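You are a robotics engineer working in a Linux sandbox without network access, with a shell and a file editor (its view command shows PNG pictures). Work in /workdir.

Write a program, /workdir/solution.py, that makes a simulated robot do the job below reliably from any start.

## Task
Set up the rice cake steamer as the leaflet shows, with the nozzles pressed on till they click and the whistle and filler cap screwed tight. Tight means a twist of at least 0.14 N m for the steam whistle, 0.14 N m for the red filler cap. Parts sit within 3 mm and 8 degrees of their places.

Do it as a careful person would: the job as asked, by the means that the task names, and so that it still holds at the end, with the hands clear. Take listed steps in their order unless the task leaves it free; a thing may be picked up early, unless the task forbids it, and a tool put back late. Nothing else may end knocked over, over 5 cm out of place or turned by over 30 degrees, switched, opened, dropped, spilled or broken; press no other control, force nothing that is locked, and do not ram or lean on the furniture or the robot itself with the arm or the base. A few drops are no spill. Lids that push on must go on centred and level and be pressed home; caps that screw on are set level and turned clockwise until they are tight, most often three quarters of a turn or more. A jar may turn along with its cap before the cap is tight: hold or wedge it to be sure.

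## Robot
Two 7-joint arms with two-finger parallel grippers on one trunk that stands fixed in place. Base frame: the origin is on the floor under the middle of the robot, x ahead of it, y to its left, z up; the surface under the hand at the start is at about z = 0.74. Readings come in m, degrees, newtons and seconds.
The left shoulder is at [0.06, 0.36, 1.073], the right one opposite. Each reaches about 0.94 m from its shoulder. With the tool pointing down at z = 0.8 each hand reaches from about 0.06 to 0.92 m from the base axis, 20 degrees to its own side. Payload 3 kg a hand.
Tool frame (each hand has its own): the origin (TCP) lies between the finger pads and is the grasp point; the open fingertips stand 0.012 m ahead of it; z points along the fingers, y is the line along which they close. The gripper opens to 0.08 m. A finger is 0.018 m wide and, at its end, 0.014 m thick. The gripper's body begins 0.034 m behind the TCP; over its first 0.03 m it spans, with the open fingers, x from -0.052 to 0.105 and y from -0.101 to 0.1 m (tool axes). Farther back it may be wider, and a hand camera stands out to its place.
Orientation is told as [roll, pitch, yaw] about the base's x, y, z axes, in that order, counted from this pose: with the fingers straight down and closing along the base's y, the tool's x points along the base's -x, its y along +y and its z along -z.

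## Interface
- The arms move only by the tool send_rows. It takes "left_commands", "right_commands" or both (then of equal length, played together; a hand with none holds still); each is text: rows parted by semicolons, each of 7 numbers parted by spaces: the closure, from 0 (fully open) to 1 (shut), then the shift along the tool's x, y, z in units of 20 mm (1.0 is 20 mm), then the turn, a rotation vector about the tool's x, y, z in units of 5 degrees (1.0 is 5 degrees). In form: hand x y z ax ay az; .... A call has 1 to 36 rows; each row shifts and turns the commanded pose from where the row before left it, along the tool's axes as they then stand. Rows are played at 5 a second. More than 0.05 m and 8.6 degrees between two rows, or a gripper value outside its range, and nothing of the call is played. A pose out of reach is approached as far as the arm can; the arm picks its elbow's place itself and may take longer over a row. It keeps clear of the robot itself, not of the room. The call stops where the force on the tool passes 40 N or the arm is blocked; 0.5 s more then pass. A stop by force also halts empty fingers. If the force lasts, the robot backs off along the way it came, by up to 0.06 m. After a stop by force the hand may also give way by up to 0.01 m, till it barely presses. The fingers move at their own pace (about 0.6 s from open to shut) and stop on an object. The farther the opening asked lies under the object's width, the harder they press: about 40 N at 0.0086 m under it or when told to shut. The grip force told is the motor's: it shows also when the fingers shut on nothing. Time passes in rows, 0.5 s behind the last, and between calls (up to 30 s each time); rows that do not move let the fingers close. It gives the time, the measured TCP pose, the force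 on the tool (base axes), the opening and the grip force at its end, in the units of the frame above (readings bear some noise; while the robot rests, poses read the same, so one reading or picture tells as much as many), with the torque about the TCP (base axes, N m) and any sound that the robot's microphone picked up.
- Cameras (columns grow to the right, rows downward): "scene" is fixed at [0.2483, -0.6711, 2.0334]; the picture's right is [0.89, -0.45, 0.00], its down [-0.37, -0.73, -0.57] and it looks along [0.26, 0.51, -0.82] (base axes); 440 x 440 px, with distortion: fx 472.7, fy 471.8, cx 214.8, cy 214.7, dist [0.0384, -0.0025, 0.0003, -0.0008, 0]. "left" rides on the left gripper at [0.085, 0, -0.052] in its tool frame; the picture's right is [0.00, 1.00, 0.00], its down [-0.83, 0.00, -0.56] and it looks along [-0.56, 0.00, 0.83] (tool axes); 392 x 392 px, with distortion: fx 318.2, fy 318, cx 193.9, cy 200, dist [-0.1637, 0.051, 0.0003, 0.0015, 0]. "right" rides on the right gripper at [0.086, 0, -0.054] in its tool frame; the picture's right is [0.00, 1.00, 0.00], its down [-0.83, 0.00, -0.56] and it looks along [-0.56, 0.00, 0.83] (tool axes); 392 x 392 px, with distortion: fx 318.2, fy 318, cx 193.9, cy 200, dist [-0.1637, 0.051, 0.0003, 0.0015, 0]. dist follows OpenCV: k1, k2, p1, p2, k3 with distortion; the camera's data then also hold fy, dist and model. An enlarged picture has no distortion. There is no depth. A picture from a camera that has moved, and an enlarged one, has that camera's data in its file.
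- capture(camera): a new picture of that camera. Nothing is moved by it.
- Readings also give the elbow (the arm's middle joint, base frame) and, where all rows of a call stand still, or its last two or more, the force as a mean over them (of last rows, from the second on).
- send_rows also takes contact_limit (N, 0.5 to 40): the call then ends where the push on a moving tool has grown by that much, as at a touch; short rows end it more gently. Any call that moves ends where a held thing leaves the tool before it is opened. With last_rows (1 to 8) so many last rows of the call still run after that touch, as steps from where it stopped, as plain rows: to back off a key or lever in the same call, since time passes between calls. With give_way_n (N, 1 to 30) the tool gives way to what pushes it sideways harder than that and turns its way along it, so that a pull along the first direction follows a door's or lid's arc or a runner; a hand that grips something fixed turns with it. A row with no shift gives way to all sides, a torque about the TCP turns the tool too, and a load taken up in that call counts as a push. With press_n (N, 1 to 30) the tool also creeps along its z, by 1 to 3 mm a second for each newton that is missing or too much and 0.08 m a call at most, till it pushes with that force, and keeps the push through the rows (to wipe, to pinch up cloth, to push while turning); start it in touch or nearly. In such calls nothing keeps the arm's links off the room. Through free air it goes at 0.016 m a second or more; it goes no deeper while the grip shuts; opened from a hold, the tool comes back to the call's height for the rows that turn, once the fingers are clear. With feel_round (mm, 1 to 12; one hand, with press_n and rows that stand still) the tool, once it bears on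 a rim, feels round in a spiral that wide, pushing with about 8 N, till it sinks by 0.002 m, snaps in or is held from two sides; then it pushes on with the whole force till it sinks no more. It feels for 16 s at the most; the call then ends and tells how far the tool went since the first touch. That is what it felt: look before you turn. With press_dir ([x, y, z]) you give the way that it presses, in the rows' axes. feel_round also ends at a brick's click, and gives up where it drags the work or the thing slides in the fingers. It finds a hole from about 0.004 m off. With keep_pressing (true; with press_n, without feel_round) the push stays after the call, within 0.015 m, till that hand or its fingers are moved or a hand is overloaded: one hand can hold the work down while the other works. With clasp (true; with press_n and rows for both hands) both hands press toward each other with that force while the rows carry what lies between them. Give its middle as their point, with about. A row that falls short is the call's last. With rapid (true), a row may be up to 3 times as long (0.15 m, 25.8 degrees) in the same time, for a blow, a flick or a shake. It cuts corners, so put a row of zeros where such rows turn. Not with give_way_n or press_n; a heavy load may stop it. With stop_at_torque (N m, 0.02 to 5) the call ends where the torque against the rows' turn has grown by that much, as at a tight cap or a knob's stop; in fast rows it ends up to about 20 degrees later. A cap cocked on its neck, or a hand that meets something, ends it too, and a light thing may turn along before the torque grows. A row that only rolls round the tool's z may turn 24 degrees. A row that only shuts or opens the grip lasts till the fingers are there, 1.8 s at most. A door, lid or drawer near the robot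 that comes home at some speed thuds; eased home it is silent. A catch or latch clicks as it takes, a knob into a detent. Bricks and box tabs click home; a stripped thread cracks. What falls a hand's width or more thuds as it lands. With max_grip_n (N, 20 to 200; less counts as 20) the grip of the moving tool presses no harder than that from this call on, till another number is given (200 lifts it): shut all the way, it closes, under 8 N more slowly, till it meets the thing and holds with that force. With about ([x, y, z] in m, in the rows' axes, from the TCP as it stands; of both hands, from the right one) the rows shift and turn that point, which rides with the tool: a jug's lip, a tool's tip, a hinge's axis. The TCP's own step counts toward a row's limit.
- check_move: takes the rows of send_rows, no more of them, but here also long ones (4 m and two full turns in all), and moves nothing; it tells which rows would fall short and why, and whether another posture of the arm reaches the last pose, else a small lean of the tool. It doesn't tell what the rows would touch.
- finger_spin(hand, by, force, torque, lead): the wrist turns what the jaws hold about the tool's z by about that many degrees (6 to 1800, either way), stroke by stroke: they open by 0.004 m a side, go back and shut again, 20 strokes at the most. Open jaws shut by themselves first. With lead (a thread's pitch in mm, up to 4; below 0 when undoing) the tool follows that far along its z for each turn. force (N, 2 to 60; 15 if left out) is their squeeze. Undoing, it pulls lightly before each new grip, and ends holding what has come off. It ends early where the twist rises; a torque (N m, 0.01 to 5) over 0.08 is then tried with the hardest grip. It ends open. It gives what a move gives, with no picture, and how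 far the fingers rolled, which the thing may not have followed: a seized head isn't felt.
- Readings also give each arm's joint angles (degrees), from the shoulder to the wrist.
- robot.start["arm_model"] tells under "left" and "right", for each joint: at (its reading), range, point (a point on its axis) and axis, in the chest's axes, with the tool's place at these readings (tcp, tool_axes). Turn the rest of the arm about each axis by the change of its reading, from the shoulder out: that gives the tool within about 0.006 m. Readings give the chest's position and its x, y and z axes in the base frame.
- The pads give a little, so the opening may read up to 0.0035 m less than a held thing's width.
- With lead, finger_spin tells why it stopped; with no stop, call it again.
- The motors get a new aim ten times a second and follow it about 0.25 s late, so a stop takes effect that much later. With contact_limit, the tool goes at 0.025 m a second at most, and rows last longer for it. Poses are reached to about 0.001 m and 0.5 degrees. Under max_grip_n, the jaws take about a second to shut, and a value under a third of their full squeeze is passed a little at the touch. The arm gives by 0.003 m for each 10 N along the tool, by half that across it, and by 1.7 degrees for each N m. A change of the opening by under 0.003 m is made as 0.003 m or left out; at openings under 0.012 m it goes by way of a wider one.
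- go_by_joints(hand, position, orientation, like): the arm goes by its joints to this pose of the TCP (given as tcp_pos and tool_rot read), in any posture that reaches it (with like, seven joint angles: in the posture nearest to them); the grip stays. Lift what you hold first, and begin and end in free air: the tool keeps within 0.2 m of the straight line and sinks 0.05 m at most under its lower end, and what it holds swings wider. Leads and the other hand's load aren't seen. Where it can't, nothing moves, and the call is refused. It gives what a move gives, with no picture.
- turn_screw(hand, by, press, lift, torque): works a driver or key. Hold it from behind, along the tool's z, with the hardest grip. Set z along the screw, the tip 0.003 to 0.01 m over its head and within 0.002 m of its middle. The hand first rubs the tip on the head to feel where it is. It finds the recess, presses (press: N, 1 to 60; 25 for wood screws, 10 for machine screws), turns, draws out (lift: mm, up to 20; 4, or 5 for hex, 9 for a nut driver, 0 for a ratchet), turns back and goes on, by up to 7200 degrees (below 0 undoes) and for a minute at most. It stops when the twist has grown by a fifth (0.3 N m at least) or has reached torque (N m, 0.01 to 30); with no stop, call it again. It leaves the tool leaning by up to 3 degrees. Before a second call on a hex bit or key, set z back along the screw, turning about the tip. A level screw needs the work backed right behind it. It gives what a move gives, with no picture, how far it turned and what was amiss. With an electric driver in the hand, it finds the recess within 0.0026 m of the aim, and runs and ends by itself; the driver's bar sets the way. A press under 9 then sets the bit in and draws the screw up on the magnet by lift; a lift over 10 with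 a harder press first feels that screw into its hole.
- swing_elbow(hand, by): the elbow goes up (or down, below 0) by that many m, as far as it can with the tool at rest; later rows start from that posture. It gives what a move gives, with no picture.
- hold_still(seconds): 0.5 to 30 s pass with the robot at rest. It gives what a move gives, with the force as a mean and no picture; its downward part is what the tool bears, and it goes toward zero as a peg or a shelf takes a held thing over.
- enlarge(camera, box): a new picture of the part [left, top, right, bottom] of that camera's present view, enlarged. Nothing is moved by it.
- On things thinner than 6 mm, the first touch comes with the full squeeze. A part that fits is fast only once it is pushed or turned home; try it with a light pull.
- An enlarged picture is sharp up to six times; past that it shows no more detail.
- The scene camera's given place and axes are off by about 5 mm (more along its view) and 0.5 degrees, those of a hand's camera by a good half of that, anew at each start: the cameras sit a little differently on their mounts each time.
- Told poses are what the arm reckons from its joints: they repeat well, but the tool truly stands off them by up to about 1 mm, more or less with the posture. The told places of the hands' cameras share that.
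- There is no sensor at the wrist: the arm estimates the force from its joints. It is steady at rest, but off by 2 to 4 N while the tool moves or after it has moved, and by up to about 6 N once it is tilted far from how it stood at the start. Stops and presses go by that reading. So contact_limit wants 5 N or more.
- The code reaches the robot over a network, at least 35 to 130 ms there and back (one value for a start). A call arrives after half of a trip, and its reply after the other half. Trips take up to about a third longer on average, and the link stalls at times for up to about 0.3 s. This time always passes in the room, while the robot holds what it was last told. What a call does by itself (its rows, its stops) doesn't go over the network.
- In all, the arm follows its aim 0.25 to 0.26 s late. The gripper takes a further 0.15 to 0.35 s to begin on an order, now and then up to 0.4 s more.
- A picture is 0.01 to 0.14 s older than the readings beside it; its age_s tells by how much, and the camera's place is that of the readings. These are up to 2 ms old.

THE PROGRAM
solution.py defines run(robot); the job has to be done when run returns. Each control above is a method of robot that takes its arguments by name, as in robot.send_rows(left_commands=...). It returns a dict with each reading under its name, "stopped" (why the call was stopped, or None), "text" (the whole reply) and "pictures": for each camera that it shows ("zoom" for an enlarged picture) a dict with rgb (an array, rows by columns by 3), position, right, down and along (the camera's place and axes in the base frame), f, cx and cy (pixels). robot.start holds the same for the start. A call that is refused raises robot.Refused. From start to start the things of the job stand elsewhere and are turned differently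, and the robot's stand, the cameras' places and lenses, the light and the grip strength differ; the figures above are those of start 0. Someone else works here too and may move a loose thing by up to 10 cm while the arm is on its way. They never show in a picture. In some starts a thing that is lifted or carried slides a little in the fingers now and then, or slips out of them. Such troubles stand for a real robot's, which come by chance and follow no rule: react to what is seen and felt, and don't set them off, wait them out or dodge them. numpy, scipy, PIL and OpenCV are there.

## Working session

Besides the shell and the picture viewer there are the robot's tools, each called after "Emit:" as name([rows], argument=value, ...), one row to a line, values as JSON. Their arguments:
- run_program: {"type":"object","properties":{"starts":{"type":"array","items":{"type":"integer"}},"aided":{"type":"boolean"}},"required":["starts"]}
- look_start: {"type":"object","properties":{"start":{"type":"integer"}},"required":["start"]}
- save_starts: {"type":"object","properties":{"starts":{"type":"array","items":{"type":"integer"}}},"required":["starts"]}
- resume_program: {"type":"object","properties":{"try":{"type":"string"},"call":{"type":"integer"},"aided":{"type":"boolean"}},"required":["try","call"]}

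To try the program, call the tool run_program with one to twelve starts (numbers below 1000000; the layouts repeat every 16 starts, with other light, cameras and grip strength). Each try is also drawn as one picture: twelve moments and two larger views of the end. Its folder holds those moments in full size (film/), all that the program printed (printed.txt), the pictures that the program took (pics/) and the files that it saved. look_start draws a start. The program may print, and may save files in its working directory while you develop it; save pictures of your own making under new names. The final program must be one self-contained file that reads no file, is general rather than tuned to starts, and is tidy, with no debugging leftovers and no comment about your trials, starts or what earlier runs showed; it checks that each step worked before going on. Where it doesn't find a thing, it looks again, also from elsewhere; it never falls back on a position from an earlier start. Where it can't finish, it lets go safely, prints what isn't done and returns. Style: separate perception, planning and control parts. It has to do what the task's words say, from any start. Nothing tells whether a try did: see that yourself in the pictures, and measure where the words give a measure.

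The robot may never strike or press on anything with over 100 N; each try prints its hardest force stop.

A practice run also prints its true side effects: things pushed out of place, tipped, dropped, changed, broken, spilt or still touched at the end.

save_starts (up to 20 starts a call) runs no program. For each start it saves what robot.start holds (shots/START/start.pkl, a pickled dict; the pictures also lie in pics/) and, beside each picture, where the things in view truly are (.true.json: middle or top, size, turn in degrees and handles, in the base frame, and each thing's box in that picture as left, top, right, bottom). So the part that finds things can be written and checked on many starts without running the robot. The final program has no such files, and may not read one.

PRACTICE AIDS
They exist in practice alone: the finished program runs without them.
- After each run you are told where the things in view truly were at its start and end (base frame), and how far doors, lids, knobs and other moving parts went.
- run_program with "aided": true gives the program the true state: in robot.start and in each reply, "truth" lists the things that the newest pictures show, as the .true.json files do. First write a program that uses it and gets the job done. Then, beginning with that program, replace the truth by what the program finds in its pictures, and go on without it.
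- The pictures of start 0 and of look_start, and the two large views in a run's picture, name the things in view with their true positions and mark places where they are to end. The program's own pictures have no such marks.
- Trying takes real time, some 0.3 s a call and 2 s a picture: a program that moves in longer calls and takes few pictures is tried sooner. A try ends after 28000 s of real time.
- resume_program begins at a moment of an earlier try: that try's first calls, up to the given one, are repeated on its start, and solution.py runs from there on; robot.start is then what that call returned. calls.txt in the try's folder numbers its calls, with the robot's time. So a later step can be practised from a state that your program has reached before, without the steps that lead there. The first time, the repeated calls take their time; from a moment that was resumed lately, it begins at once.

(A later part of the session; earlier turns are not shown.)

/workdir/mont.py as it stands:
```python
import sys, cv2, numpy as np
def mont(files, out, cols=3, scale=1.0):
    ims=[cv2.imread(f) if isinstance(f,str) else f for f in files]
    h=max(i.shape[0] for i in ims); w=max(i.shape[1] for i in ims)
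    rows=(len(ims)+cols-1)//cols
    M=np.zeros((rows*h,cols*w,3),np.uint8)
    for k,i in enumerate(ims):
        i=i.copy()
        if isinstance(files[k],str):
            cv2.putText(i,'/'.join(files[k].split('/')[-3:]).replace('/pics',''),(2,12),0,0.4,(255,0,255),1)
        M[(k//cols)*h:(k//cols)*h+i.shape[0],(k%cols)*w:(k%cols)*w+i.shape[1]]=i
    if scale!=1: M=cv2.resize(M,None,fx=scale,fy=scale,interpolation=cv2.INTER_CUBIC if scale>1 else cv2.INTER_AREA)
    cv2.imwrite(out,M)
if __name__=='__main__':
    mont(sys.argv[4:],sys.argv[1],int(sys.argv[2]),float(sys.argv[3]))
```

View /workdir/tmp/a.png

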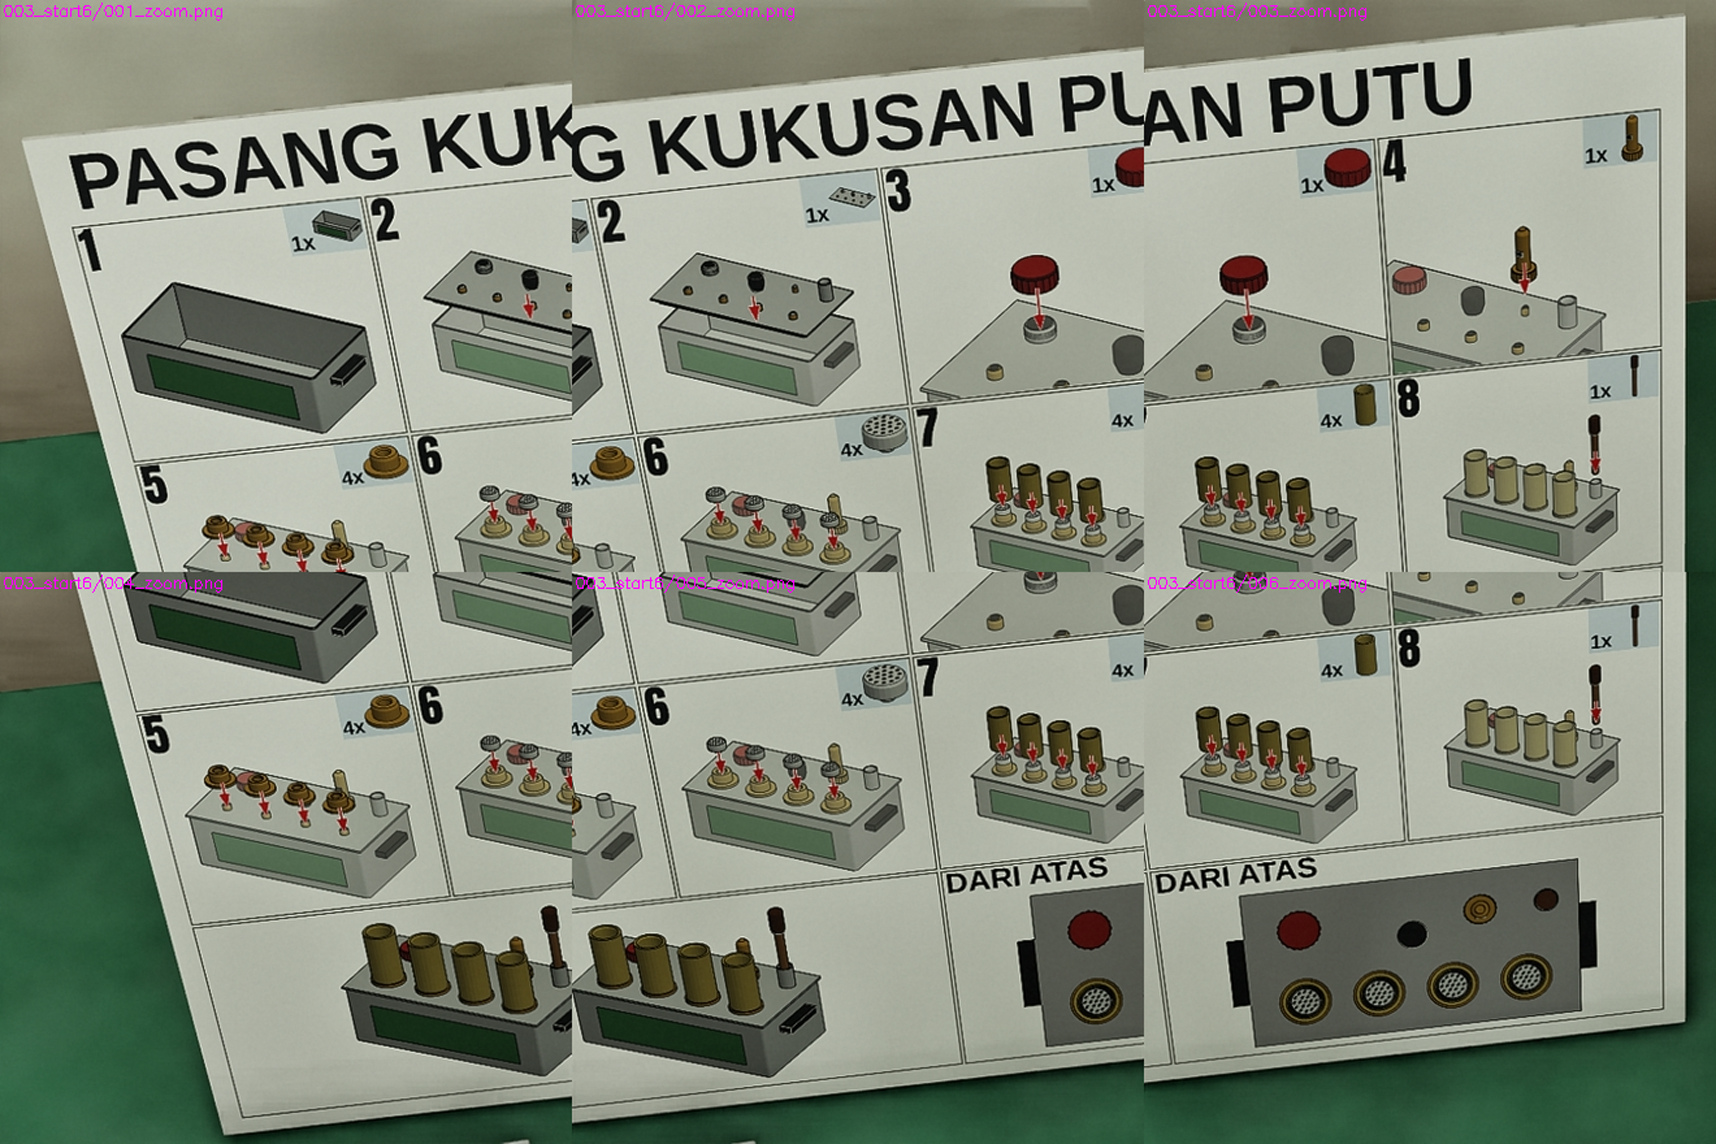

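View /workdir/tmp/b.png

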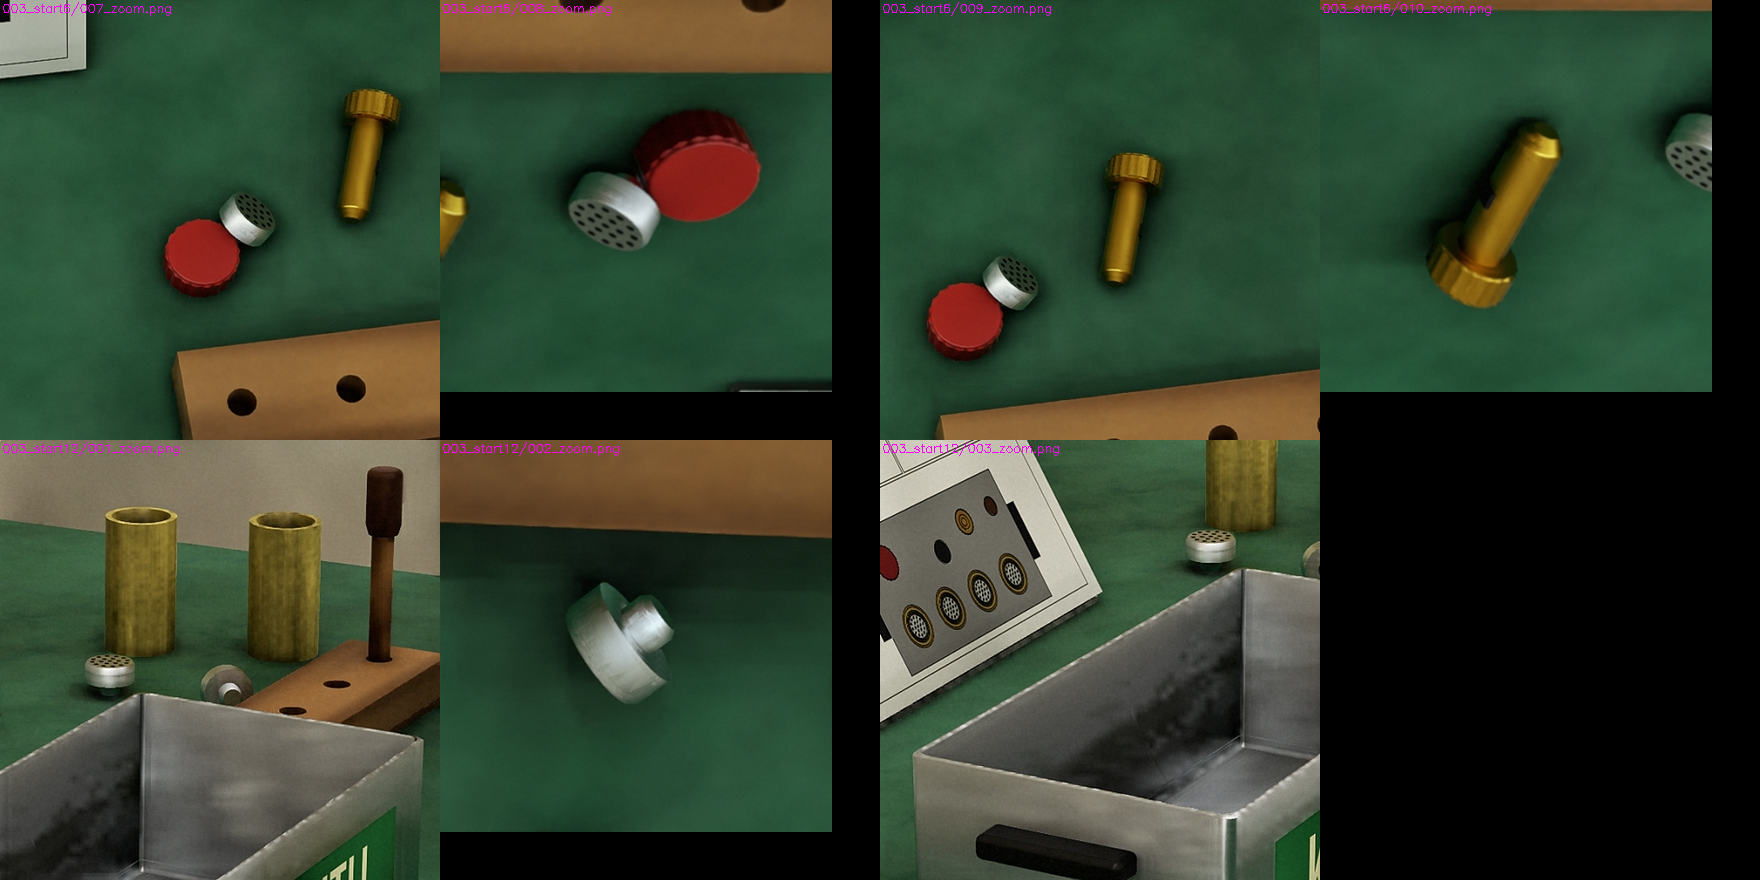

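```bash
cd /workdir; cat > t1.py <<'EOF'
import pickle, numpy as np, cv2
from scipy.spatial.transform import Rotation as Ro
from mont import mont
np.set_printoptions(precision=4,suppress=True)
ims=[]
for s in range(16):
    d=pickle.load(open(f'shots/{s}/start.pkl','rb'))
    for h in ('left','right'):
        R=Ro.from_euler('xyz',d[h+'_tool_rot'],degrees=True).as_matrix()@np.diag([-1,1,-1])
        p=d['pictures'][h]
        if s<6: print(s,h,R.T@(p['position']-d[h+'_tcp_pos']),R.T@p['along'],R.T@p['right'],p['f'],p['cx'],p['cy'],p['dist'])
        if s<10: ims.append(p['rgb'][:,:,::-1].copy())
mont(ims,'tmp/a.png',5,0.9)
EOF
python3 t1.py
```

```text
0 left [ 0.0847 -0.0004 -0.052 ] [-0.563   0.0001  0.8264] [ 0.0001  1.     -0.0001] 318.2 193.9 200.0 [-0.1637  0.051   0.0003  0.0015  0.    ]
0 right [ 0.0861 -0.0005 -0.0545] [-0.5626 -0.0002  0.8268] [0.0003 1.     0.0004] 318.2 193.9 200.0 [-0.1637  0.051   0.0003  0.0015  0.    ]
1 left [ 0.0864 -0.0002 -0.0542] [-0.5623  0.0003  0.827 ] [ 0.0003  1.     -0.0001] 318.2 193.9 200.0 [-0.1637  0.051   0.0003  0.0015  0.    ]
1 right [ 0.0865  0.0002 -0.0545] [-0.5616  0.001   0.8274] [ 0.0004  1.     -0.001 ] 318.2 193.9 200.0 [-0.1637  0.051   0.0003  0.0015  0.    ]
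2 left [ 0.0862  0.     -0.0539] [-0.5632 -0.0004  0.8263] [-0.0007  1.      0.    ] 318.2 193.9 200.0 [-0.1637  0.051   0.0003  0.0015  0.    ]
2 right [ 0.0862 -0.0004 -0.0543] [-0.5634  0.0003  0.8261] [-0.0003  1.     -0.0005] 318.2 193.9 200.0 [-0.1637  0.051   0.0003  0.0015  0.    ]
3 left [ 0.0863 -0.0002 -0.0541] [-0.5618 -0.0001  0.8272] [0.0001 1.     0.0002] 318.2 193.9 200.0 [-0.1637  0.051   0.0003  0.0015  0.    ]
3 right [ 0.0862 -0.0006 -0.0543] [-0.562  -0.0003  0.8271] [0.     1.     0.0004] 318.2 193.9 200.0 [-0.1637  0.051   0.0003  0.0015  0.    ]
4 left [ 0.0862  0.0003 -0.0545] [-0.563   0.      0.8264] [0.0008 1.     0.0005] 318.2 193.9 200.0 [-0.1637  0.051   0.0003  0.0015  0.    ]
4 right [ 0.0862  0.0005 -0.0543] [-0.5629 -0.0006  0.8264] [0.0011 1.     0.0015] 318.2 193.9 200.0 [-0.1637  0.051   0.0003  0.0015  0.    ]
5 left [ 0.0864  0.0001 -0.0541] [-0.562  -0.0013  0.8271] [-0.0003  1.      0.0014] 318.2 193.9 200.0 [-0.1637  0.051   0.0003  0.0015  0.    ]
5 right [ 0.0868  0.     -0.0545] [-0.5624 -0.0011  0.8269] [-0.0003  1.      0.0011] 318.2 193.9 200.0 [-0.1637  0.051   0.0003  0.0015  0.    ]
```

View /workdir/tmp/a.png

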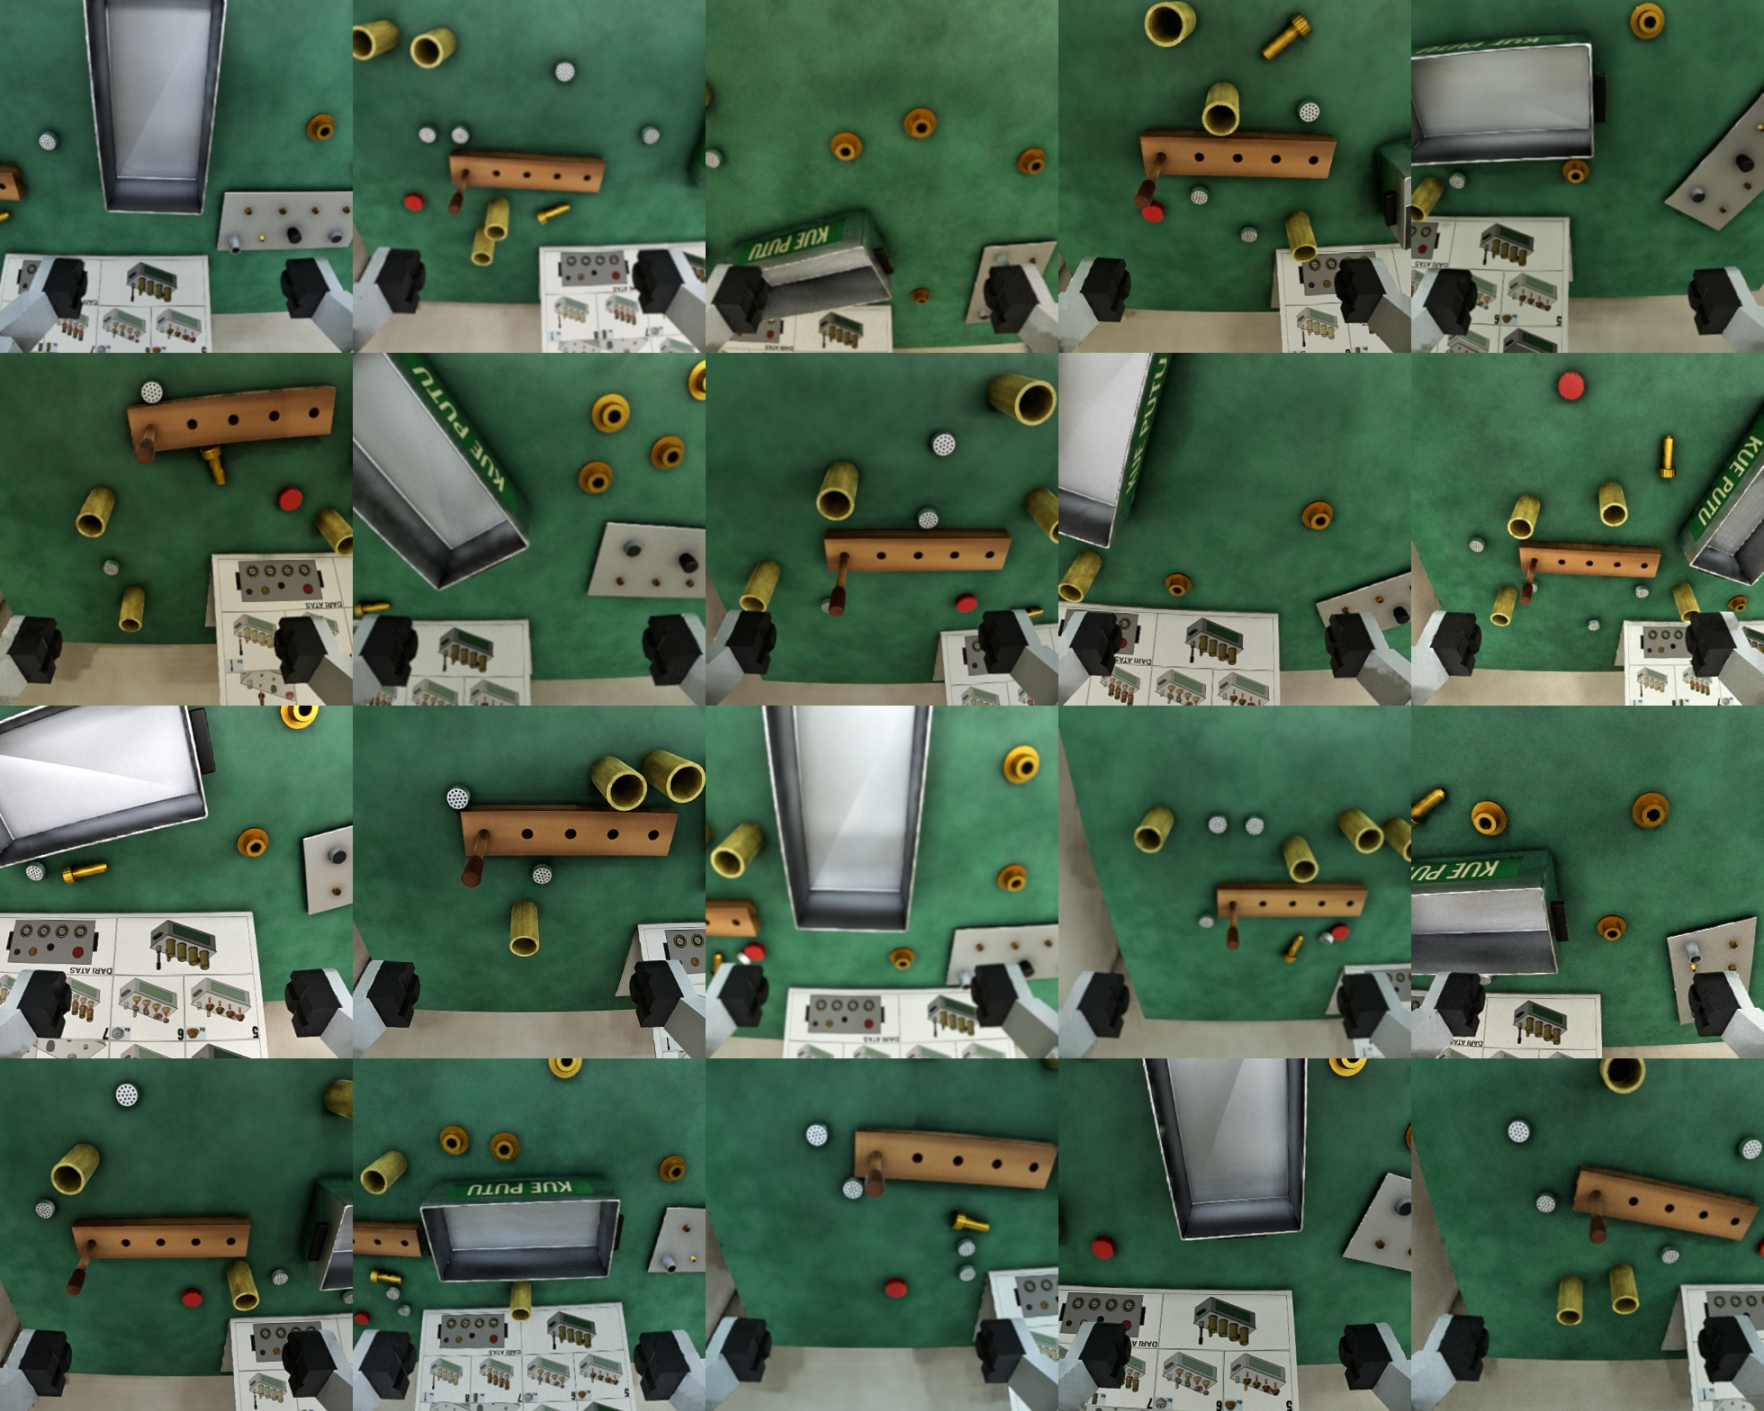

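```bash
mkdir -p /workdir/dev; cd /workdir; cat > dev/base.py <<'EOF'
"""Small helper layer for experiments only."""
import numpy as np, pickle, time, cv2
from scipy.spatial.transform import Rotation as Ro, Slerp
np.set_printoptions(precision=4,suppress=True,linewidth=160)
R0=np.diag([-1.,1,-1])
def rot(axis,deg): 
    a=np.array(axis,float); return Ro.from_rotvec(a/np.linalg.norm(a)*np.radians(deg)).as_matrix()
def down(yaw=0,pitch=0,roll=0): return Ro.from_euler('xyz',[roll,pitch,yaw],degrees=True).as_matrix()@R0
class Bot:
    def __init__(s,robot):
        s.r=robot; s.st=dict(robot.start); s.grip={h:(0. if s.st[h+'_gripper_force']<5 else 1.) for h in('left','right')}; s.n=0; s.truth=robot.start.get('truth')
        for h in s.grip:
            if s.grip[h]==0: s.grip[h]=float(np.clip(1-s.st[h+'_gripper_width']/.08,0,1))
    def upd(s,r):
        s.st.update({k:v for k,v in r.items() if k!='pictures'}); s.last=r
        if r.get('truth'): s.truth=r['truth']
        return r
    def pose(s,h): 
        r=s.st[h+'_tool_rot']; return np.array(s.st[h+'_tcp_pos']), down(r[2],r[1],r[0])
    def show(s,h,tag=''):
        r=s.last
        extra=[l for l in r['text'].split('\n') if not l.startswith(('time','left_','right_','chest','left joints','right joints'))]
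        print(tag,'t',s.st['time'],s.st[h+'_tcp_pos'],s.st[h+'_tool_rot'],'F',s.st[h+'_wrist_force'],'M',s.st[h+'_moment'],'w',s.st[h+'_gripper_width'],s.st[h+'_gripper_force'],r['stopped'],extra)
    def rows(s,h,targets,step=.04,ang=8):
        p,R=s.pose(h); rows=[]
        for tp,tR in targets:
            tR=R if tR is None else tR; tp=np.array(tp,float)
            rv=Ro.from_matrix(R.T@tR).as_rotvec()
            n=int(max(1,np.ceil(np.linalg.norm(tp-p)/step),np.ceil(np.degrees(np.linalg.norm(rv))/ang)))
            d=(tp-p)/n; dR=Ro.from_rotvec(rv/n).as_matrix()
            for i in range(n):
                rows.append([s.grip[h],*(R.T@d/.02),*(np.degrees(rv/n)/5)]); R=R@dR
            p=tp
        return rows
    def send(s,h,rows,**kw):
        for i in range(0,len(rows),36):
            r=s.upd(s.r.send_rows(**{h+'_commands':';'.join(' '.join('%.5f'%v for v in x) for x in rows[i:i+36])},**kw))
            if r['stopped']: break
        return r
    def go(s,h,p,R=None,step=.04,ang=8,**kw): return s.send(h,s.rows(h,[(p,R)],step,ang),**kw)
    def by(s,h,d,**kw): return s.go(h,s.pose(h)[0]+d,**kw)
    def jaws(s,h,w,**kw):
        s.grip[h]=1-w/.08; return s.send(h,[[s.grip[h],0,0,0,0,0,0]],**kw)
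    def campose(s,h):
        p,R=s.pose(h); return p+R@[.0862,0,-.0543], R@np.array([[0,1,0],[-.8267,0,-.5626],[-.5626,0,.8267]]).T
    def aim(s,h,P,dist,R):
        """tool position that puts P on the camera axis"""
        return np.array(P)-R@(np.array([-.5626,0,.8267])*dist+[.0862,0,-.0543])
    def shot(s,h,P=None,size=None,tag='',box=None):
        if box is None:
            if P is None: box=[0,0,392,392]
            else:
                c,C=s.campose(h); q=C.T@(np.array(P)-c); u,v=193.9+318.2*q[0]/q[2],200+318*q[1]/q[2]
                k=float(np.clip(318*size/2/q[2],33,196)); u=float(np.clip(u,k,392-k)); v=float(np.clip(v,k,392-k)); box=[u-k,v-k,u+k,v+k]
        r=s.r.enlarge(camera=h,box=box); z=dict(r['pictures']['zoom']); z.update(hand=h,box=box,tag=tag,truth=r.get('truth'),state={k:v for k,v in s.st.items() if k not in('text','truth','pictures')})
        if r.get('truth'): s.truth=r['truth']
        if h!='scene': z['tcp']=s.pose(h)
        s.n+=1; pickle.dump(z,open('z%03d_%s.pkl'%(s.n,tag),'wb')); cv2.imwrite('z%03d_%s.png'%(s.n,tag),z['rgb'][:,:,::-1]); return z
    def find(s,name,near=None,T=None):
        c=[t for t in (T or s.truth) if name in t['name']]
        if near is not None: c.sort(key=lambda t:np.linalg.norm(np.array(t['centre'][:2])-near[:2]))
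        return c[0] if c else None
EOF
cat > solution.py <<'EOF'
import sys; sys.path.insert(0,'/workdir/dev')
from base import *
def run(robot):
    b=Bot(robot); T=robot.start['truth']; t0=time.time()
    lid=np.array(b.find('lid',T=T)['centre'])
    for h in('left','right'):
        b.shot(h,tag='open')
        b.jaws(h,.03); b.show(h); b.shot(h,box=[96,192,296,392],tag='f30')
        b.jaws(h,0); b.show(h); b.shot(h,box=[126,252,266,392],tag='f0')
        b.jaws(h,.08)
    print('real',time.time()-t0)
    for yaw,pitch,d in((0,34,.27),(0,0,.27),(60,0,.27),(-60,0,.27),(0,-30,.27)):
        R=down(yaw,pitch); p=b.aim('left',lid,d,R); b.go('left',p,R); print(p); b.show('left')
        b.shot('left',tag='lid')
    b.shot('left',lid+[0,-.07,0],.14,tag='lidA'); b.shot('left',lid+[0,.07,0],.14,tag='lidB')
    print('real',time.time()-t0)
    b.go('left',[.55,.35,1.05],down(0))
    b.go('left',[.55,.2,1.1],down(0))
    P=np.array([.55,.2,1.17])
    R=down(90,-55); b.go('right',b.aim('right',P,.40,R),R); b.show('right')
    for yaw in(0,90,-90):
        b.go('left',[.55,.2,1.1],down(yaw)); b.show('left')
        b.shot('right',tag='hand'); b.shot('right',[.55,.2,1.11],.15,tag='fing')
    print('real',time.time()-t0)
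EOF
```

```text
(no output)
```

Emit:
run_program(starts=[0], aided=true)

```text
start 0: the program ran to its end; ended at 39 s after 36 calls; force stops 0; side effects: none; picture: runs/004_start0/film.png
truly, at the start (base frame, m): steamer boiler middle [0.535, 0.176, 0.782], turned -2.0 degrees; steamer lid middle [0.755, 0.415, 0.76], turned -90.0 degrees; cake strainer middle [0.495, -0.131, 0.748], turned -65.0 degrees; bamboo mould middle [0.811, -0.265, 0.776], turned -147.0 degrees; cake strainer middle [0.592, -0.286, 0.748], turned 9.0 degrees; bamboo mould middle [0.456, -0.299, 0.776], turned -53.0 degrees; cake strainer middle [0.591, 0.013, 0.748], turned -149.0 degrees; bamboo mould middle [0.442, -0.379, 0.776], turned -153.0 degrees; cake strainer middle [0.59, -0.338, 0.748], turned 70.0 degrees; bamboo mould middle [0.743, -0.235, 0.776], turned -5.0 degrees; cake pusher middle [0.653, -0.283, 0.803], turned -93.0 degrees; steam nozzle middle [0.572, 0.415, 0.749], turned -160.0 degrees; steam nozzle middle [0.783, 0.63, 0.749], turned 122.0 degrees; steam nozzle middle [0.641, 0.516, 0.749], turned 113.0 degrees; steam whistle middle [0.75, -0.132, 0.75], turned 114.0 degrees; red filler cap middle [0.73, -0.393, 0.747], turned -40.0 degrees
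truly, at the end (base frame, m): steamer boiler middle [0.535, 0.176, 0.782], turned -2.0 degrees; steamer lid middle [0.755, 0.415, 0.76], turned -90.0 degrees; cake strainer middle [0.495, -0.131, 0.748], turned -65.0 degrees; bamboo mould middle [0.811, -0.265, 0.776], turned -147.0 degrees; cake strainer middle [0.592, -0.286, 0.748], turned 9.0 degrees; bamboo mould middle [0.456, -0.299, 0.776], turned -53.0 degrees; cake strainer middle [0.591, 0.013, 0.748], turned -149.0 degrees; bamboo mould middle [0.442, -0.379, 0.776], turned -153.0 degrees; cake strainer middle [0.59, -0.338, 0.748], turned 70.0 degrees; bamboo mould middle [0.743, -0.235, 0.776], turned -5.0 degrees; cake pusher middle [0.653, -0.283, 0.803], turned -93.0 degrees; steam nozzle middle [0.572, 0.415, 0.749], turned -160.0 degrees; steam nozzle middle [0.783, 0.63, 0.749], turned 122.0 degrees; steam nozzle middle [0.641, 0.516, 0.749], turned 113.0 degrees; steam nozzle middle [0.499, 0.581, 0.749], turned -122.0 degrees; steam whistle middle [0.75, -0.132, 0.75], turned 114.0 degrees
 t 1.5 [0.4999, 0.2032, 1.0605] [0.0, 0.2, 0.0] F [0.1, 0.0, 0.2] M [0.05, 0.04, -0.02] w 0.0305 0.0 None []
 t 2.8 [0.4999, 0.2032, 1.0605] [0.0, 0.2, 0.0] F [0.2, 0.0, 0.2] M [0.06, 0.04, -0.02] w 0.0 27.5 None []
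 t 6.1 [0.4853, -0.1823, 1.098] [0.0, 0.0, 0.0] F [0.2, 0.1, 0.2] M [-0.01, 0.01, 0.0] w 0.0305 0.1 None []
 t 7.4 [0.4853, -0.1823, 1.0979] [0.0, 0.0, 0.0] F [0.1, 0.1, 0.0] M [-0.01, 0.01, 0.01] w 0.0 26.8 None []
real 10.949557542800903
[0.795  0.415  0.9368]
 t 12.0 [0.7488, 0.3822, 0.9552] [0.1, 28.6, -0.2] F [-1.1, 0.5, 1.0] M [-0.02, -0.11, -0.04] w 0.0797 0.0 None ['left hand out of reach, approached as far as the arm can: row 9 (row 9: the arm is stretched; short by 0.021 m and 2.0 degrees)']
[0.6893 0.415  0.9289]
 t 13.9 [0.6886, 0.4151, 0.9293] [-0.4, 0.0, 0.4] F [0.4, 0.5, 0.1] M [0.05, -0.02, -0.11] w 0.0797 0.2 None []
[0.7221 0.3581 0.9289]
 t 16.2 [0.7225, 0.3579, 0.9276] [0.2, 0.0, 60.2] F [0.4, 0.7, 0.9] M [-0.21, 0.05, -0.06] w 0.0797 0.0 None []
[0.7221 0.4719 0.9289]
 t 20.1 [0.7228, 0.4721, 0.9304] [0.1, 0.1, -60.6] F [0.2, -0.8, -0.2] M [0.1, 0.06, 0.09] w 0.0797 0.0 None []
[0.6136 0.415  0.8734]
 t 22.6 [0.6132, 0.4144, 0.8731] [0.2, -30.4, 0.5] F [0.2, -2.4, -1.9] M [0.25, 0.06, 0.17] w 0.0797 0.1 None []
real 27.306578397750854
 t 29.4 [0.5495, -0.1064, 1.2145] [0.0, -54.9, 90.3] F [-2.9, -0.1, -0.5] M [-0.04, -0.13, -0.48] w 0.0799 0.0 None []
 t 30.2 [0.5493, 0.1999, 1.0992] [0.4, 0.1, 0.0] F [-1.6, 0.6, 0.1] M [-0.02, -0.01, -0.11] w 0.0797 0.0 None []
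 t 33.4 [0.5508, 0.2003, 1.1006] [0.2, 0.2, 90.1] F [-1.4, 0.0, -1.7] M [-0.04, -0.06, 0.08] w 0.0797 0.0 None []
 t 38.7 [0.5503, 0.2018, 1.1011] [0.2, 0.3, 152.1] F [-1.8, -1.2, -0.2] M [0.14, -0.23, 0.01] w 0.0797 0.0 None ['left hand out of reach, approached as far as the arm can: row 9 (row 9: joint 2, 7 at its end (1 is at the shoulder); short by 0.001 m and 8.0 degrees)']
real 45.538822412490845
```

```bash
cd /workdir; python3 mont.py tmp/a.png 5 0.9 runs/004_start0/z*.png
```

```text
(no output)
```

View /workdir/tmp/a.png

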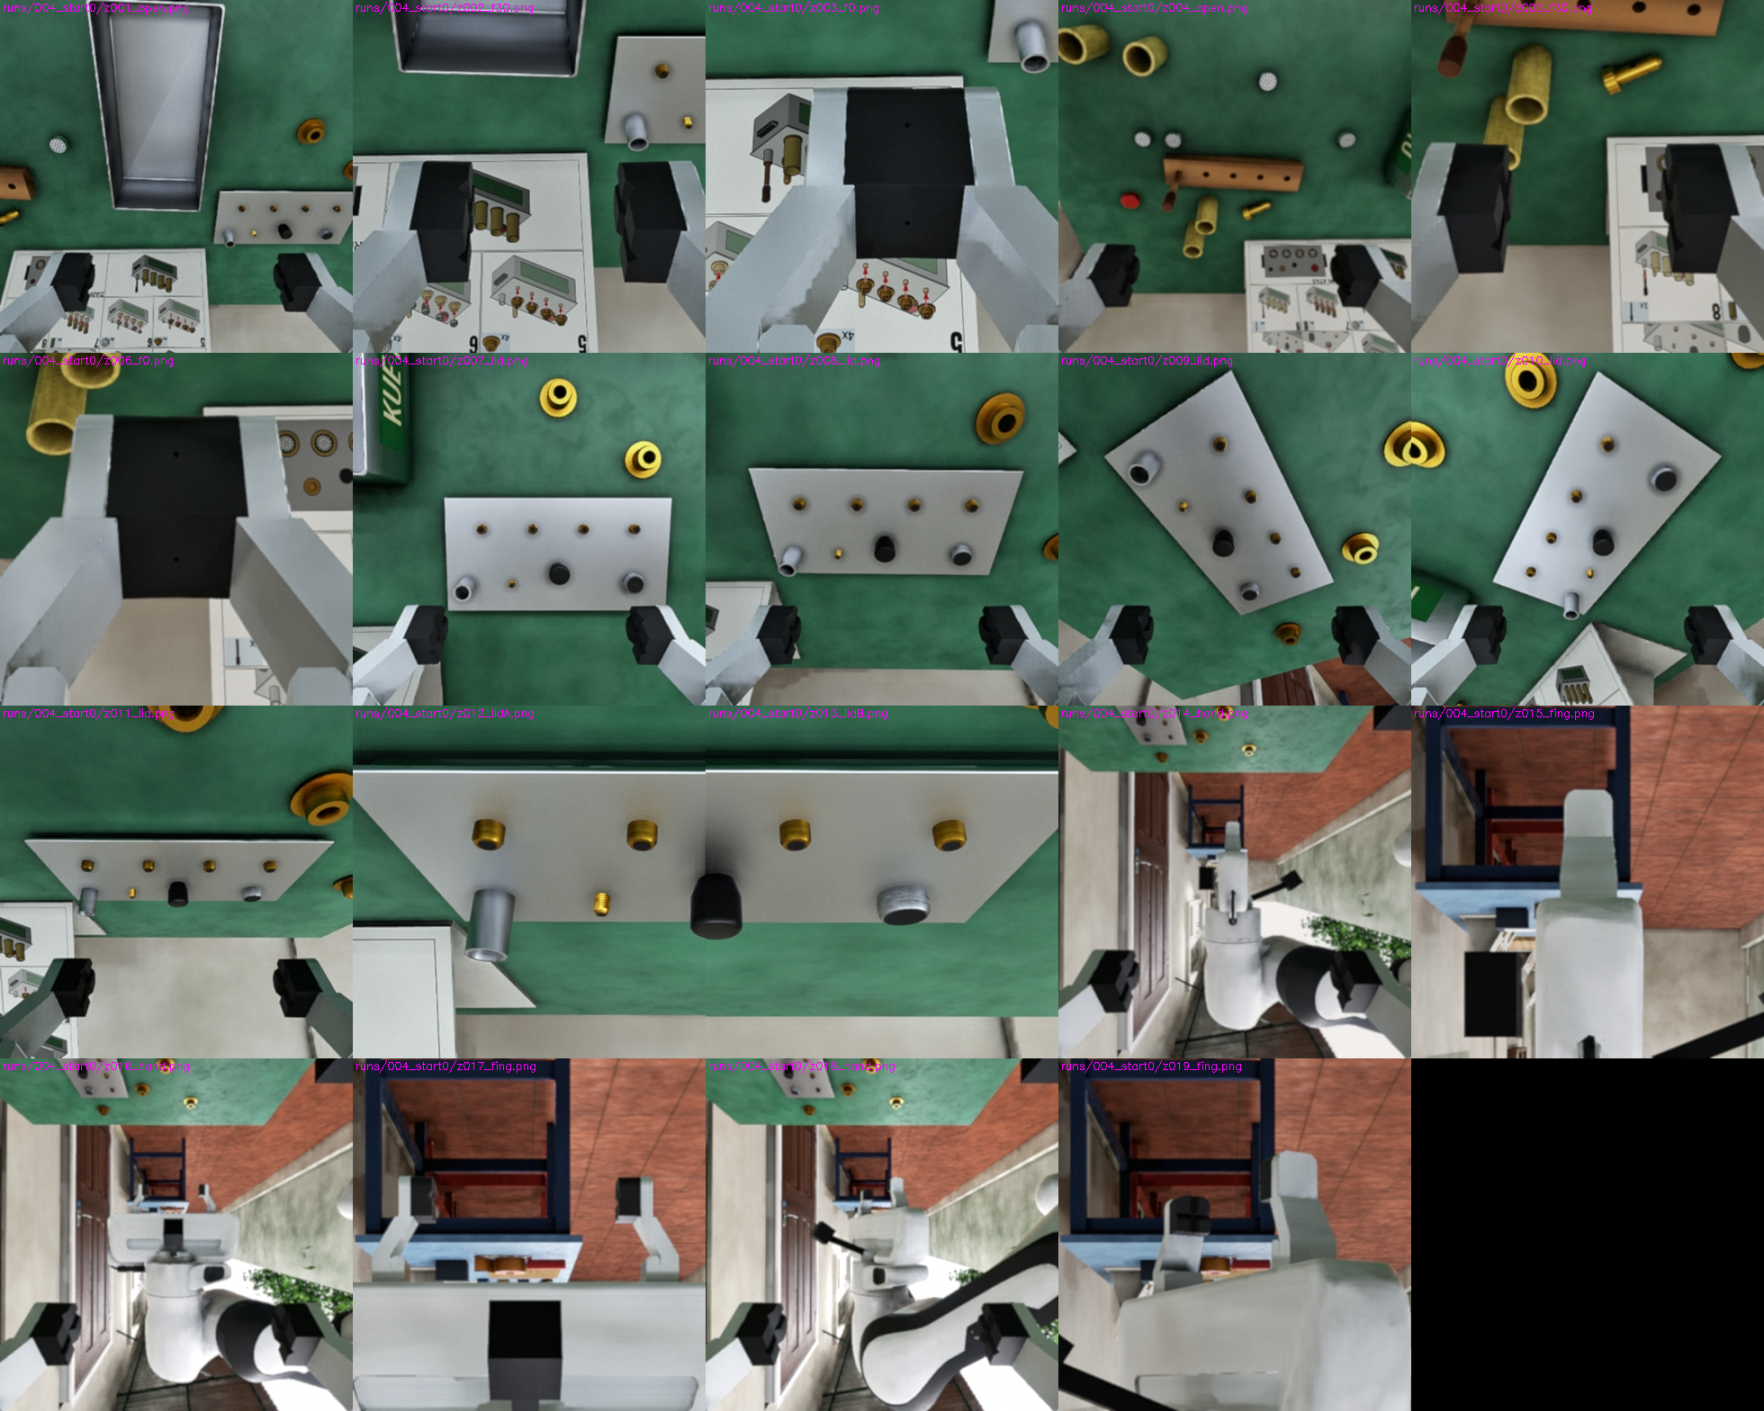

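```bash
cd /workdir; cat > solution.py <<'EOF'
import sys; sys.path.insert(0,'/workdir/dev')
from base import *
def run(robot):
    b=Bot(robot); T=robot.start['truth']; t0=time.time()
    def views(h,P,size,tag,yaws=(0,60,-60),d=.2):
        for yaw in yaws:
            R=down(yaw); b.go(h,b.aim(h,P,d,R),R); b.shot(h,P,size,tag=tag)
    def showit(h,o,P,z,yaw,w,size,tag,dz=0):
        sg=1 if h=='left' else -1
        b.go(h,[P[0],P[1],.93],down(yaw)); b.jaws(h,w)
        b.go(h,[P[0],P[1],z],down(yaw),step=.025); b.show(h,'at'); b.go(h,[P[0],P[1],z],down(yaw)); b.show(h,'at2')
        b.shot(h,box=[96,192,296,392],tag=tag+'_pre')
        b.jaws(h,0); b.show(h,tag+' grip'); b.by(h,[0,0,.2]); b.shot(h,box=[96,192,296,392],tag=tag+'_held')
        b.go(h,[.55,.1*sg,1.1],down(0)); b.show(h,'shown')
        Q=np.array([.55,.1*sg,1.1+dz]); b.shot(o,Q,size,tag=tag+'_under'); print([t for t in b.truth if t['centre'][2]>.9])
        b.go(h,[P[0],P[1],.97],down(yaw)); b.go(h,[P[0],P[1],z+.004],down(yaw),step=.025); b.go(h,[P[0],P[1],z],down(yaw)); b.jaws(h,w); b.go(h,[P[0],P[1],.95],down(yaw)); b.jaws(h,.08)
    P=np.array(b.find('nozzle',T=T)['centre']); views('left',P,.07,'nozzle')
    R=down(90,-85); b.go('right',b.aim('right',[.55,.1,1.1],.3,R),R); b.show('right')
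    showit('left','right',P,.758,0,.045,.07,'nozzle',-.01)
    showit('left','right',[.777,.415],.767,90,.05,.33,'lid',-.02)
    b.go('left',[.55,.4,1.05],down(0)); b.go('right',[.55,-.2,1.05],down(0))
    views('left',[.535,.176,.8],.5,'boiler',(-60,0,60),.33)
    b.go('left',[.55,.4,1.05],down(0))
    R=down(-90,-85); b.go('left',b.aim('left',[.55,-.1,1.1],.3,R),R); b.show('left')
    for n,near,z,w,size,dz,yaw in(('strainer',[.495,-.131],.756,.045,.05,-.005,0),('mould',[.456,-.299],.805,.06,.12,-.03,90),('cap',None,.754,.05,.06,-.007,0),('pusher',None,.852,.04,.16,-.05,0)):
        P=np.array(b.find(n,near,T=T)['centre']); views('right',P,size,n,d=.25 if n in('mould','pusher','cap') else .2)
        showit('right','left',P,z,yaw,w,size,n,dz)
    P=np.array(b.find('whistle',T=T)['centre']); views('right',P,.09,'whistle',d=.25)
    print('real',time.time()-t0)
EOF
```

```text
(no output)
```

Emit:
run_program(starts=[0], aided=true)

```text
start 0: the program ran to its end; ended at 210 s after 143 calls; force stops 0; side effects: none; picture: runs/005_start0/film.png
truly, at the start (base frame, m): steamer boiler middle [0.535, 0.176, 0.782], turned -2.0 degrees; steamer lid middle [0.755, 0.415, 0.76], turned -90.0 degrees; cake strainer middle [0.495, -0.131, 0.748], turned -65.0 degrees; bamboo mould middle [0.811, -0.265, 0.776], turned -147.0 degrees; cake strainer middle [0.592, -0.286, 0.748], turned 9.0 degrees; bamboo mould middle [0.456, -0.299, 0.776], turned -53.0 degrees; cake strainer middle [0.591, 0.013, 0.748], turned -149.0 degrees; bamboo mould middle [0.442, -0.379, 0.776], turned -153.0 degrees; cake strainer middle [0.59, -0.338, 0.748], turned 70.0 degrees; bamboo mould middle [0.743, -0.235, 0.776], turned -5.0 degrees; cake pusher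 middle [0.653, -0.283, 0.803], turned -93.0 degrees; steam nozzle middle [0.572, 0.415, 0.749], turned -160.0 degrees; steam nozzle middle [0.783, 0.63, 0.749], turned 122.0 degrees; steam nozzle middle [0.641, 0.516, 0.749], turned 113.0 degrees; steam whistle middle [0.75, -0.132, 0.75], turned 114.0 degrees; red filler cap middle [0.73, -0.393, 0.747], turned -40.0 degrees
truly, at the end (base frame, m): steamer boiler middle [0.535, 0.176, 0.782], turned -2.0 degrees; steamer lid middle [0.76, 0.415, 0.76], turned -90.0 degrees; cake strainer middle [0.495, -0.132, 0.748], turned -65.0 degrees; bamboo mould middle [0.811, -0.265, 0.776], turned -147.0 degrees; cake strainer middle [0.592, -0.286, 0.748], turned 9.0 degrees; bamboo mould middle [0.456, -0.299, 0.776], turned -53.0 degrees; cake strainer middle [0.591, 0.013, 0.748], turned -149.0 degrees; bamboo mould middle [0.442, -0.379, 0.776], turned -153.0 degrees; cake strainer middle [0.59, -0.338, 0.748], turned 70.0 degrees; bamboo mould middle [0.743, -0.235, 0.776], turned -5.0 degrees; cake pusher middle [0.652, -0.282, 0.803], turned -94.0 degrees; steam nozzle middle [0.571, 0.414, 0.749], turned -160.0 degrees; steam nozzle middle [0.783, 0.63, 0.749], turned 122.0 degrees; steam nozzle middle [0.641, 0.516, 0.749], turned 113.0 degrees; steam nozzle middle [0.499, 0.581, 0.749], turned -122.0 degrees; steam whistle middle [0.75, -0.132, 0.75], turned 114.0 degrees
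 [-0.2, 0.0, 0.1] F [-0.5, -1.2, 0.4] M [0.06, -0.08, 0.03] w 0.0451 0.1 None []
at2 t 95.2 [0.4949, -0.1307, 0.7571] [-0.1, 0.0, 0.1] F [-0.6, -1.2, 0.1] M [0.09, -0.05, 0.0] w 0.0451 0.0 None []
strainer grip t 97.0 [0.4948, -0.1308, 0.7569] [-0.1, 0.0, 0.1] F [-0.7, -1.1, -0.1] M [0.08, -0.06, 0.0] w 0.0243 40.3 None []
shown t 100.2 [0.5498, -0.0996, 1.1] [0.1, 0.1, -0.4] F [0.0, -0.8, 0.2] M [-0.07, -0.05, -0.01] w 0.0243 40.1 None []
[{'name': 'cake strainer', 'centre': [0.55, -0.099, 1.091], 'size': [0.026, 0.026, 0.017], 'yaw': -66.0, 'tilt': 0, 'foot_top_z': [1.083, 1.1]}]
at t 124.8 [0.4555, -0.299, 0.8048] [0.2, 0.2, 90.2] F [-1.9, -1.4, 1.2] M [0.07, -0.12, 0.15] w 0.0599 0.0 None []
at2 t 125.6 [0.4556, -0.2991, 0.8053] [-0.1, -0.2, 89.7] F [-1.4, -1.3, 1.5] M [0.05, -0.09, 0.06] w 0.0599 0.1 None []
mould grip t 126.9 [0.4557, -0.299, 0.8053] [-0.1, -0.2, 89.7] F [-1.5, -1.3, 1.4] M [0.05, -0.08, 0.05] w 0.0378 39.5 None []
shown t 131.9 [0.5491, -0.0993, 1.0999] [0.1, -0.2, 0.4] F [0.2, -0.8, 0.9] M [-0.06, -0.13, -0.04] w 0.0378 39.9 None []
[{'name': 'bamboo mould', 'centre': [0.549, -0.099, 1.07], 'size': [0.038, 0.038, 0.072], 'yaw': -142.0, 'tilt': 0, 'foot_top_z': [1.034, 1.107]}]
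at t 158.1 [0.7302, -0.3929, 0.7535] [0.2, -0.1, 0.1] F [0.3, -0.6, 0.3] M [0.01, -0.01, 0.17] w 0.0497 0.0 None []
at2 t 158.8 [0.7301, -0.3927, 0.7546] [-0.2, 0.1, 0.1] F [-0.1, -0.4, -0.2] M [-0.09, -0.04, 0.04] w 0.0497 0.1 None []
cap grip t 160.6 [0.7301, -0.3927, 0.7545] [-0.2, 0.1, -0.4] F [-0.1, -0.7, -0.2] M [-0.06, -0.03, 0.06] w 0.0316 40.0 None []
shown t 164.9 [0.549, -0.1006, 1.0995] [-0.4, -0.2, 0.1] F [0.6, -1.1, 0.5] M [0.06, 0.02, -0.04] w 0.0316 40.1 None []
[{'name': 'red filler cap', 'centre': [0.549, -0.101, 1.092], 'size': [0.033, 0.033, 0.014], 'yaw': -39.0, 'tilt': 0, 'foot_top_z': [1.085, 1.1]}]
at t 188.3 [0.6533, -0.2829, 0.8524] [-0.1, 0.0, 0.1] F [-0.2, -1.6, 1.0] M [0.1, -0.1, 0.04] w 0.0397 0.1 None []
at2 t 189.1 [0.6533, -0.2833, 0.8525] [-0.1, 0.0, 0.1] F [-0.1, -1.3, 0.6] M [0.04, -0.04, 0.05] w 0.0397 0.1 None []
pusher grip t 190.4 [0.6533, -0.2831, 0.8521] [-0.1, 0.0, 0.1] F [-0.2, -1.5, 0.5] M [0.09, -0.04, 0.06] w 0.0178 40.2 None []
shown t 194.1 [0.5504, -0.0997, 1.0997] [-0.2, -0.1, 0.2] F [-0.1, -0.9, -0.4] M [0.06, -0.16, 0.02] w 0.0178 39.6 None []
[{'name': 'cake pusher', 'centre': [0.55, -0.1, 1.05], 'size': [0.018, 0.018, 0.118], 'yaw': -94.0, 'tilt': 0, 'foot_top_z': [0.991, 1.109]}]
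real 275.68547773361206
```

```bash
cd /workdir; head -12 runs/005_start0/printed.txt; python3 mont.py tmp/a.png 4 1.1 runs/005_start0/z*_under.png runs/005_start0/z*_held.png;  python3 mont.py tmp/b.png 6 0.75 $(ls runs/005_start0/z*.png | grep -v -e _under -e _held -e _pre)
```

```text
 t 12.4 [0.5504, -0.1002, 1.0347] [1.2, -84.8, 88.8] F [-2.8, 1.1, -0.7] M [-0.02, 0.0, -0.68] w 0.0799 0.1 None []
at t 18.2 [0.5714, 0.4148, 0.7579] [0.2, 0.0, 0.0] F [0.1, -1.7, 0.0] M [0.32, 0.07, -0.03] w 0.0451 0.1 None []
at2 t 19.0 [0.5718, 0.4148, 0.7571] [-0.3, 0.3, 0.0] F [0.0, -0.5, 0.0] M [0.07, -0.05, 0.0] w 0.0451 0.0 None []
nozzle grip t 20.8 [0.5723, 0.4146, 0.7573] [-0.3, 0.3, 0.0] F [-0.1, -0.2, 1.1] M [0.06, 0.01, 0.04] w 0.0259 39.5 None []
shown t 25.0 [0.5494, 0.0993, 1.0993] [0.1, 0.1, -0.3] F [-0.6, 0.2, -2.0] M [0.14, -0.03, -0.04] w 0.0259 40.0 None []
[{'name': 'steam nozzle', 'centre': [0.549, 0.099, 1.092], 'size': [0.042, 0.042, 0.019], 'yaw': -160.0, 'tilt': 0, 'foot_top_z': [1.082, 1.101]}]
at t 40.8 [0.7768, 0.4159, 0.7674] [-0.2, -0.1, 89.9] F [-1.2, -1.8, 1.8] M [0.35, -0.16, -0.02] w 0.0497 0.0 None []
at2 t 41.6 [0.7774, 0.4155, 0.7669] [-0.1, -0.2, 89.9] F [-1.3, -2.1, 1.8] M [0.16, -0.31, -0.06] w 0.0497 0.1 None []
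lid grip t 44.1 [0.7772, 0.4156, 0.7663] [0.2, -0.1, 89.9] F [0.1, -1.4, -1.0] M [0.27, 0.05, 0.2] w 0.0232 39.9 None []
shown t 49.0 [0.5496, 0.0988, 1.0989] [-0.3, -0.1, 0.0] F [-1.2, -0.3, -2.3] M [0.08, 0.01, 0.07] w 0.0232 40.2 None []
[{'name': 'steamer lid', 'centre': [0.549, 0.117, 1.094], 'size': [0.268, 0.138, 0.041], 'yaw': -180.0, 'tilt': 0, 'foot_top_z': [1.072, 1.115]}]
 t 80.9 [0.5501, 0.1017, 1.0344] [-0.4, -84.8, -89.4] F [-1.0, 1.1, -3.6] M [-0.75, -0.05, 0.0] w 0.0799 0.0 None []
```

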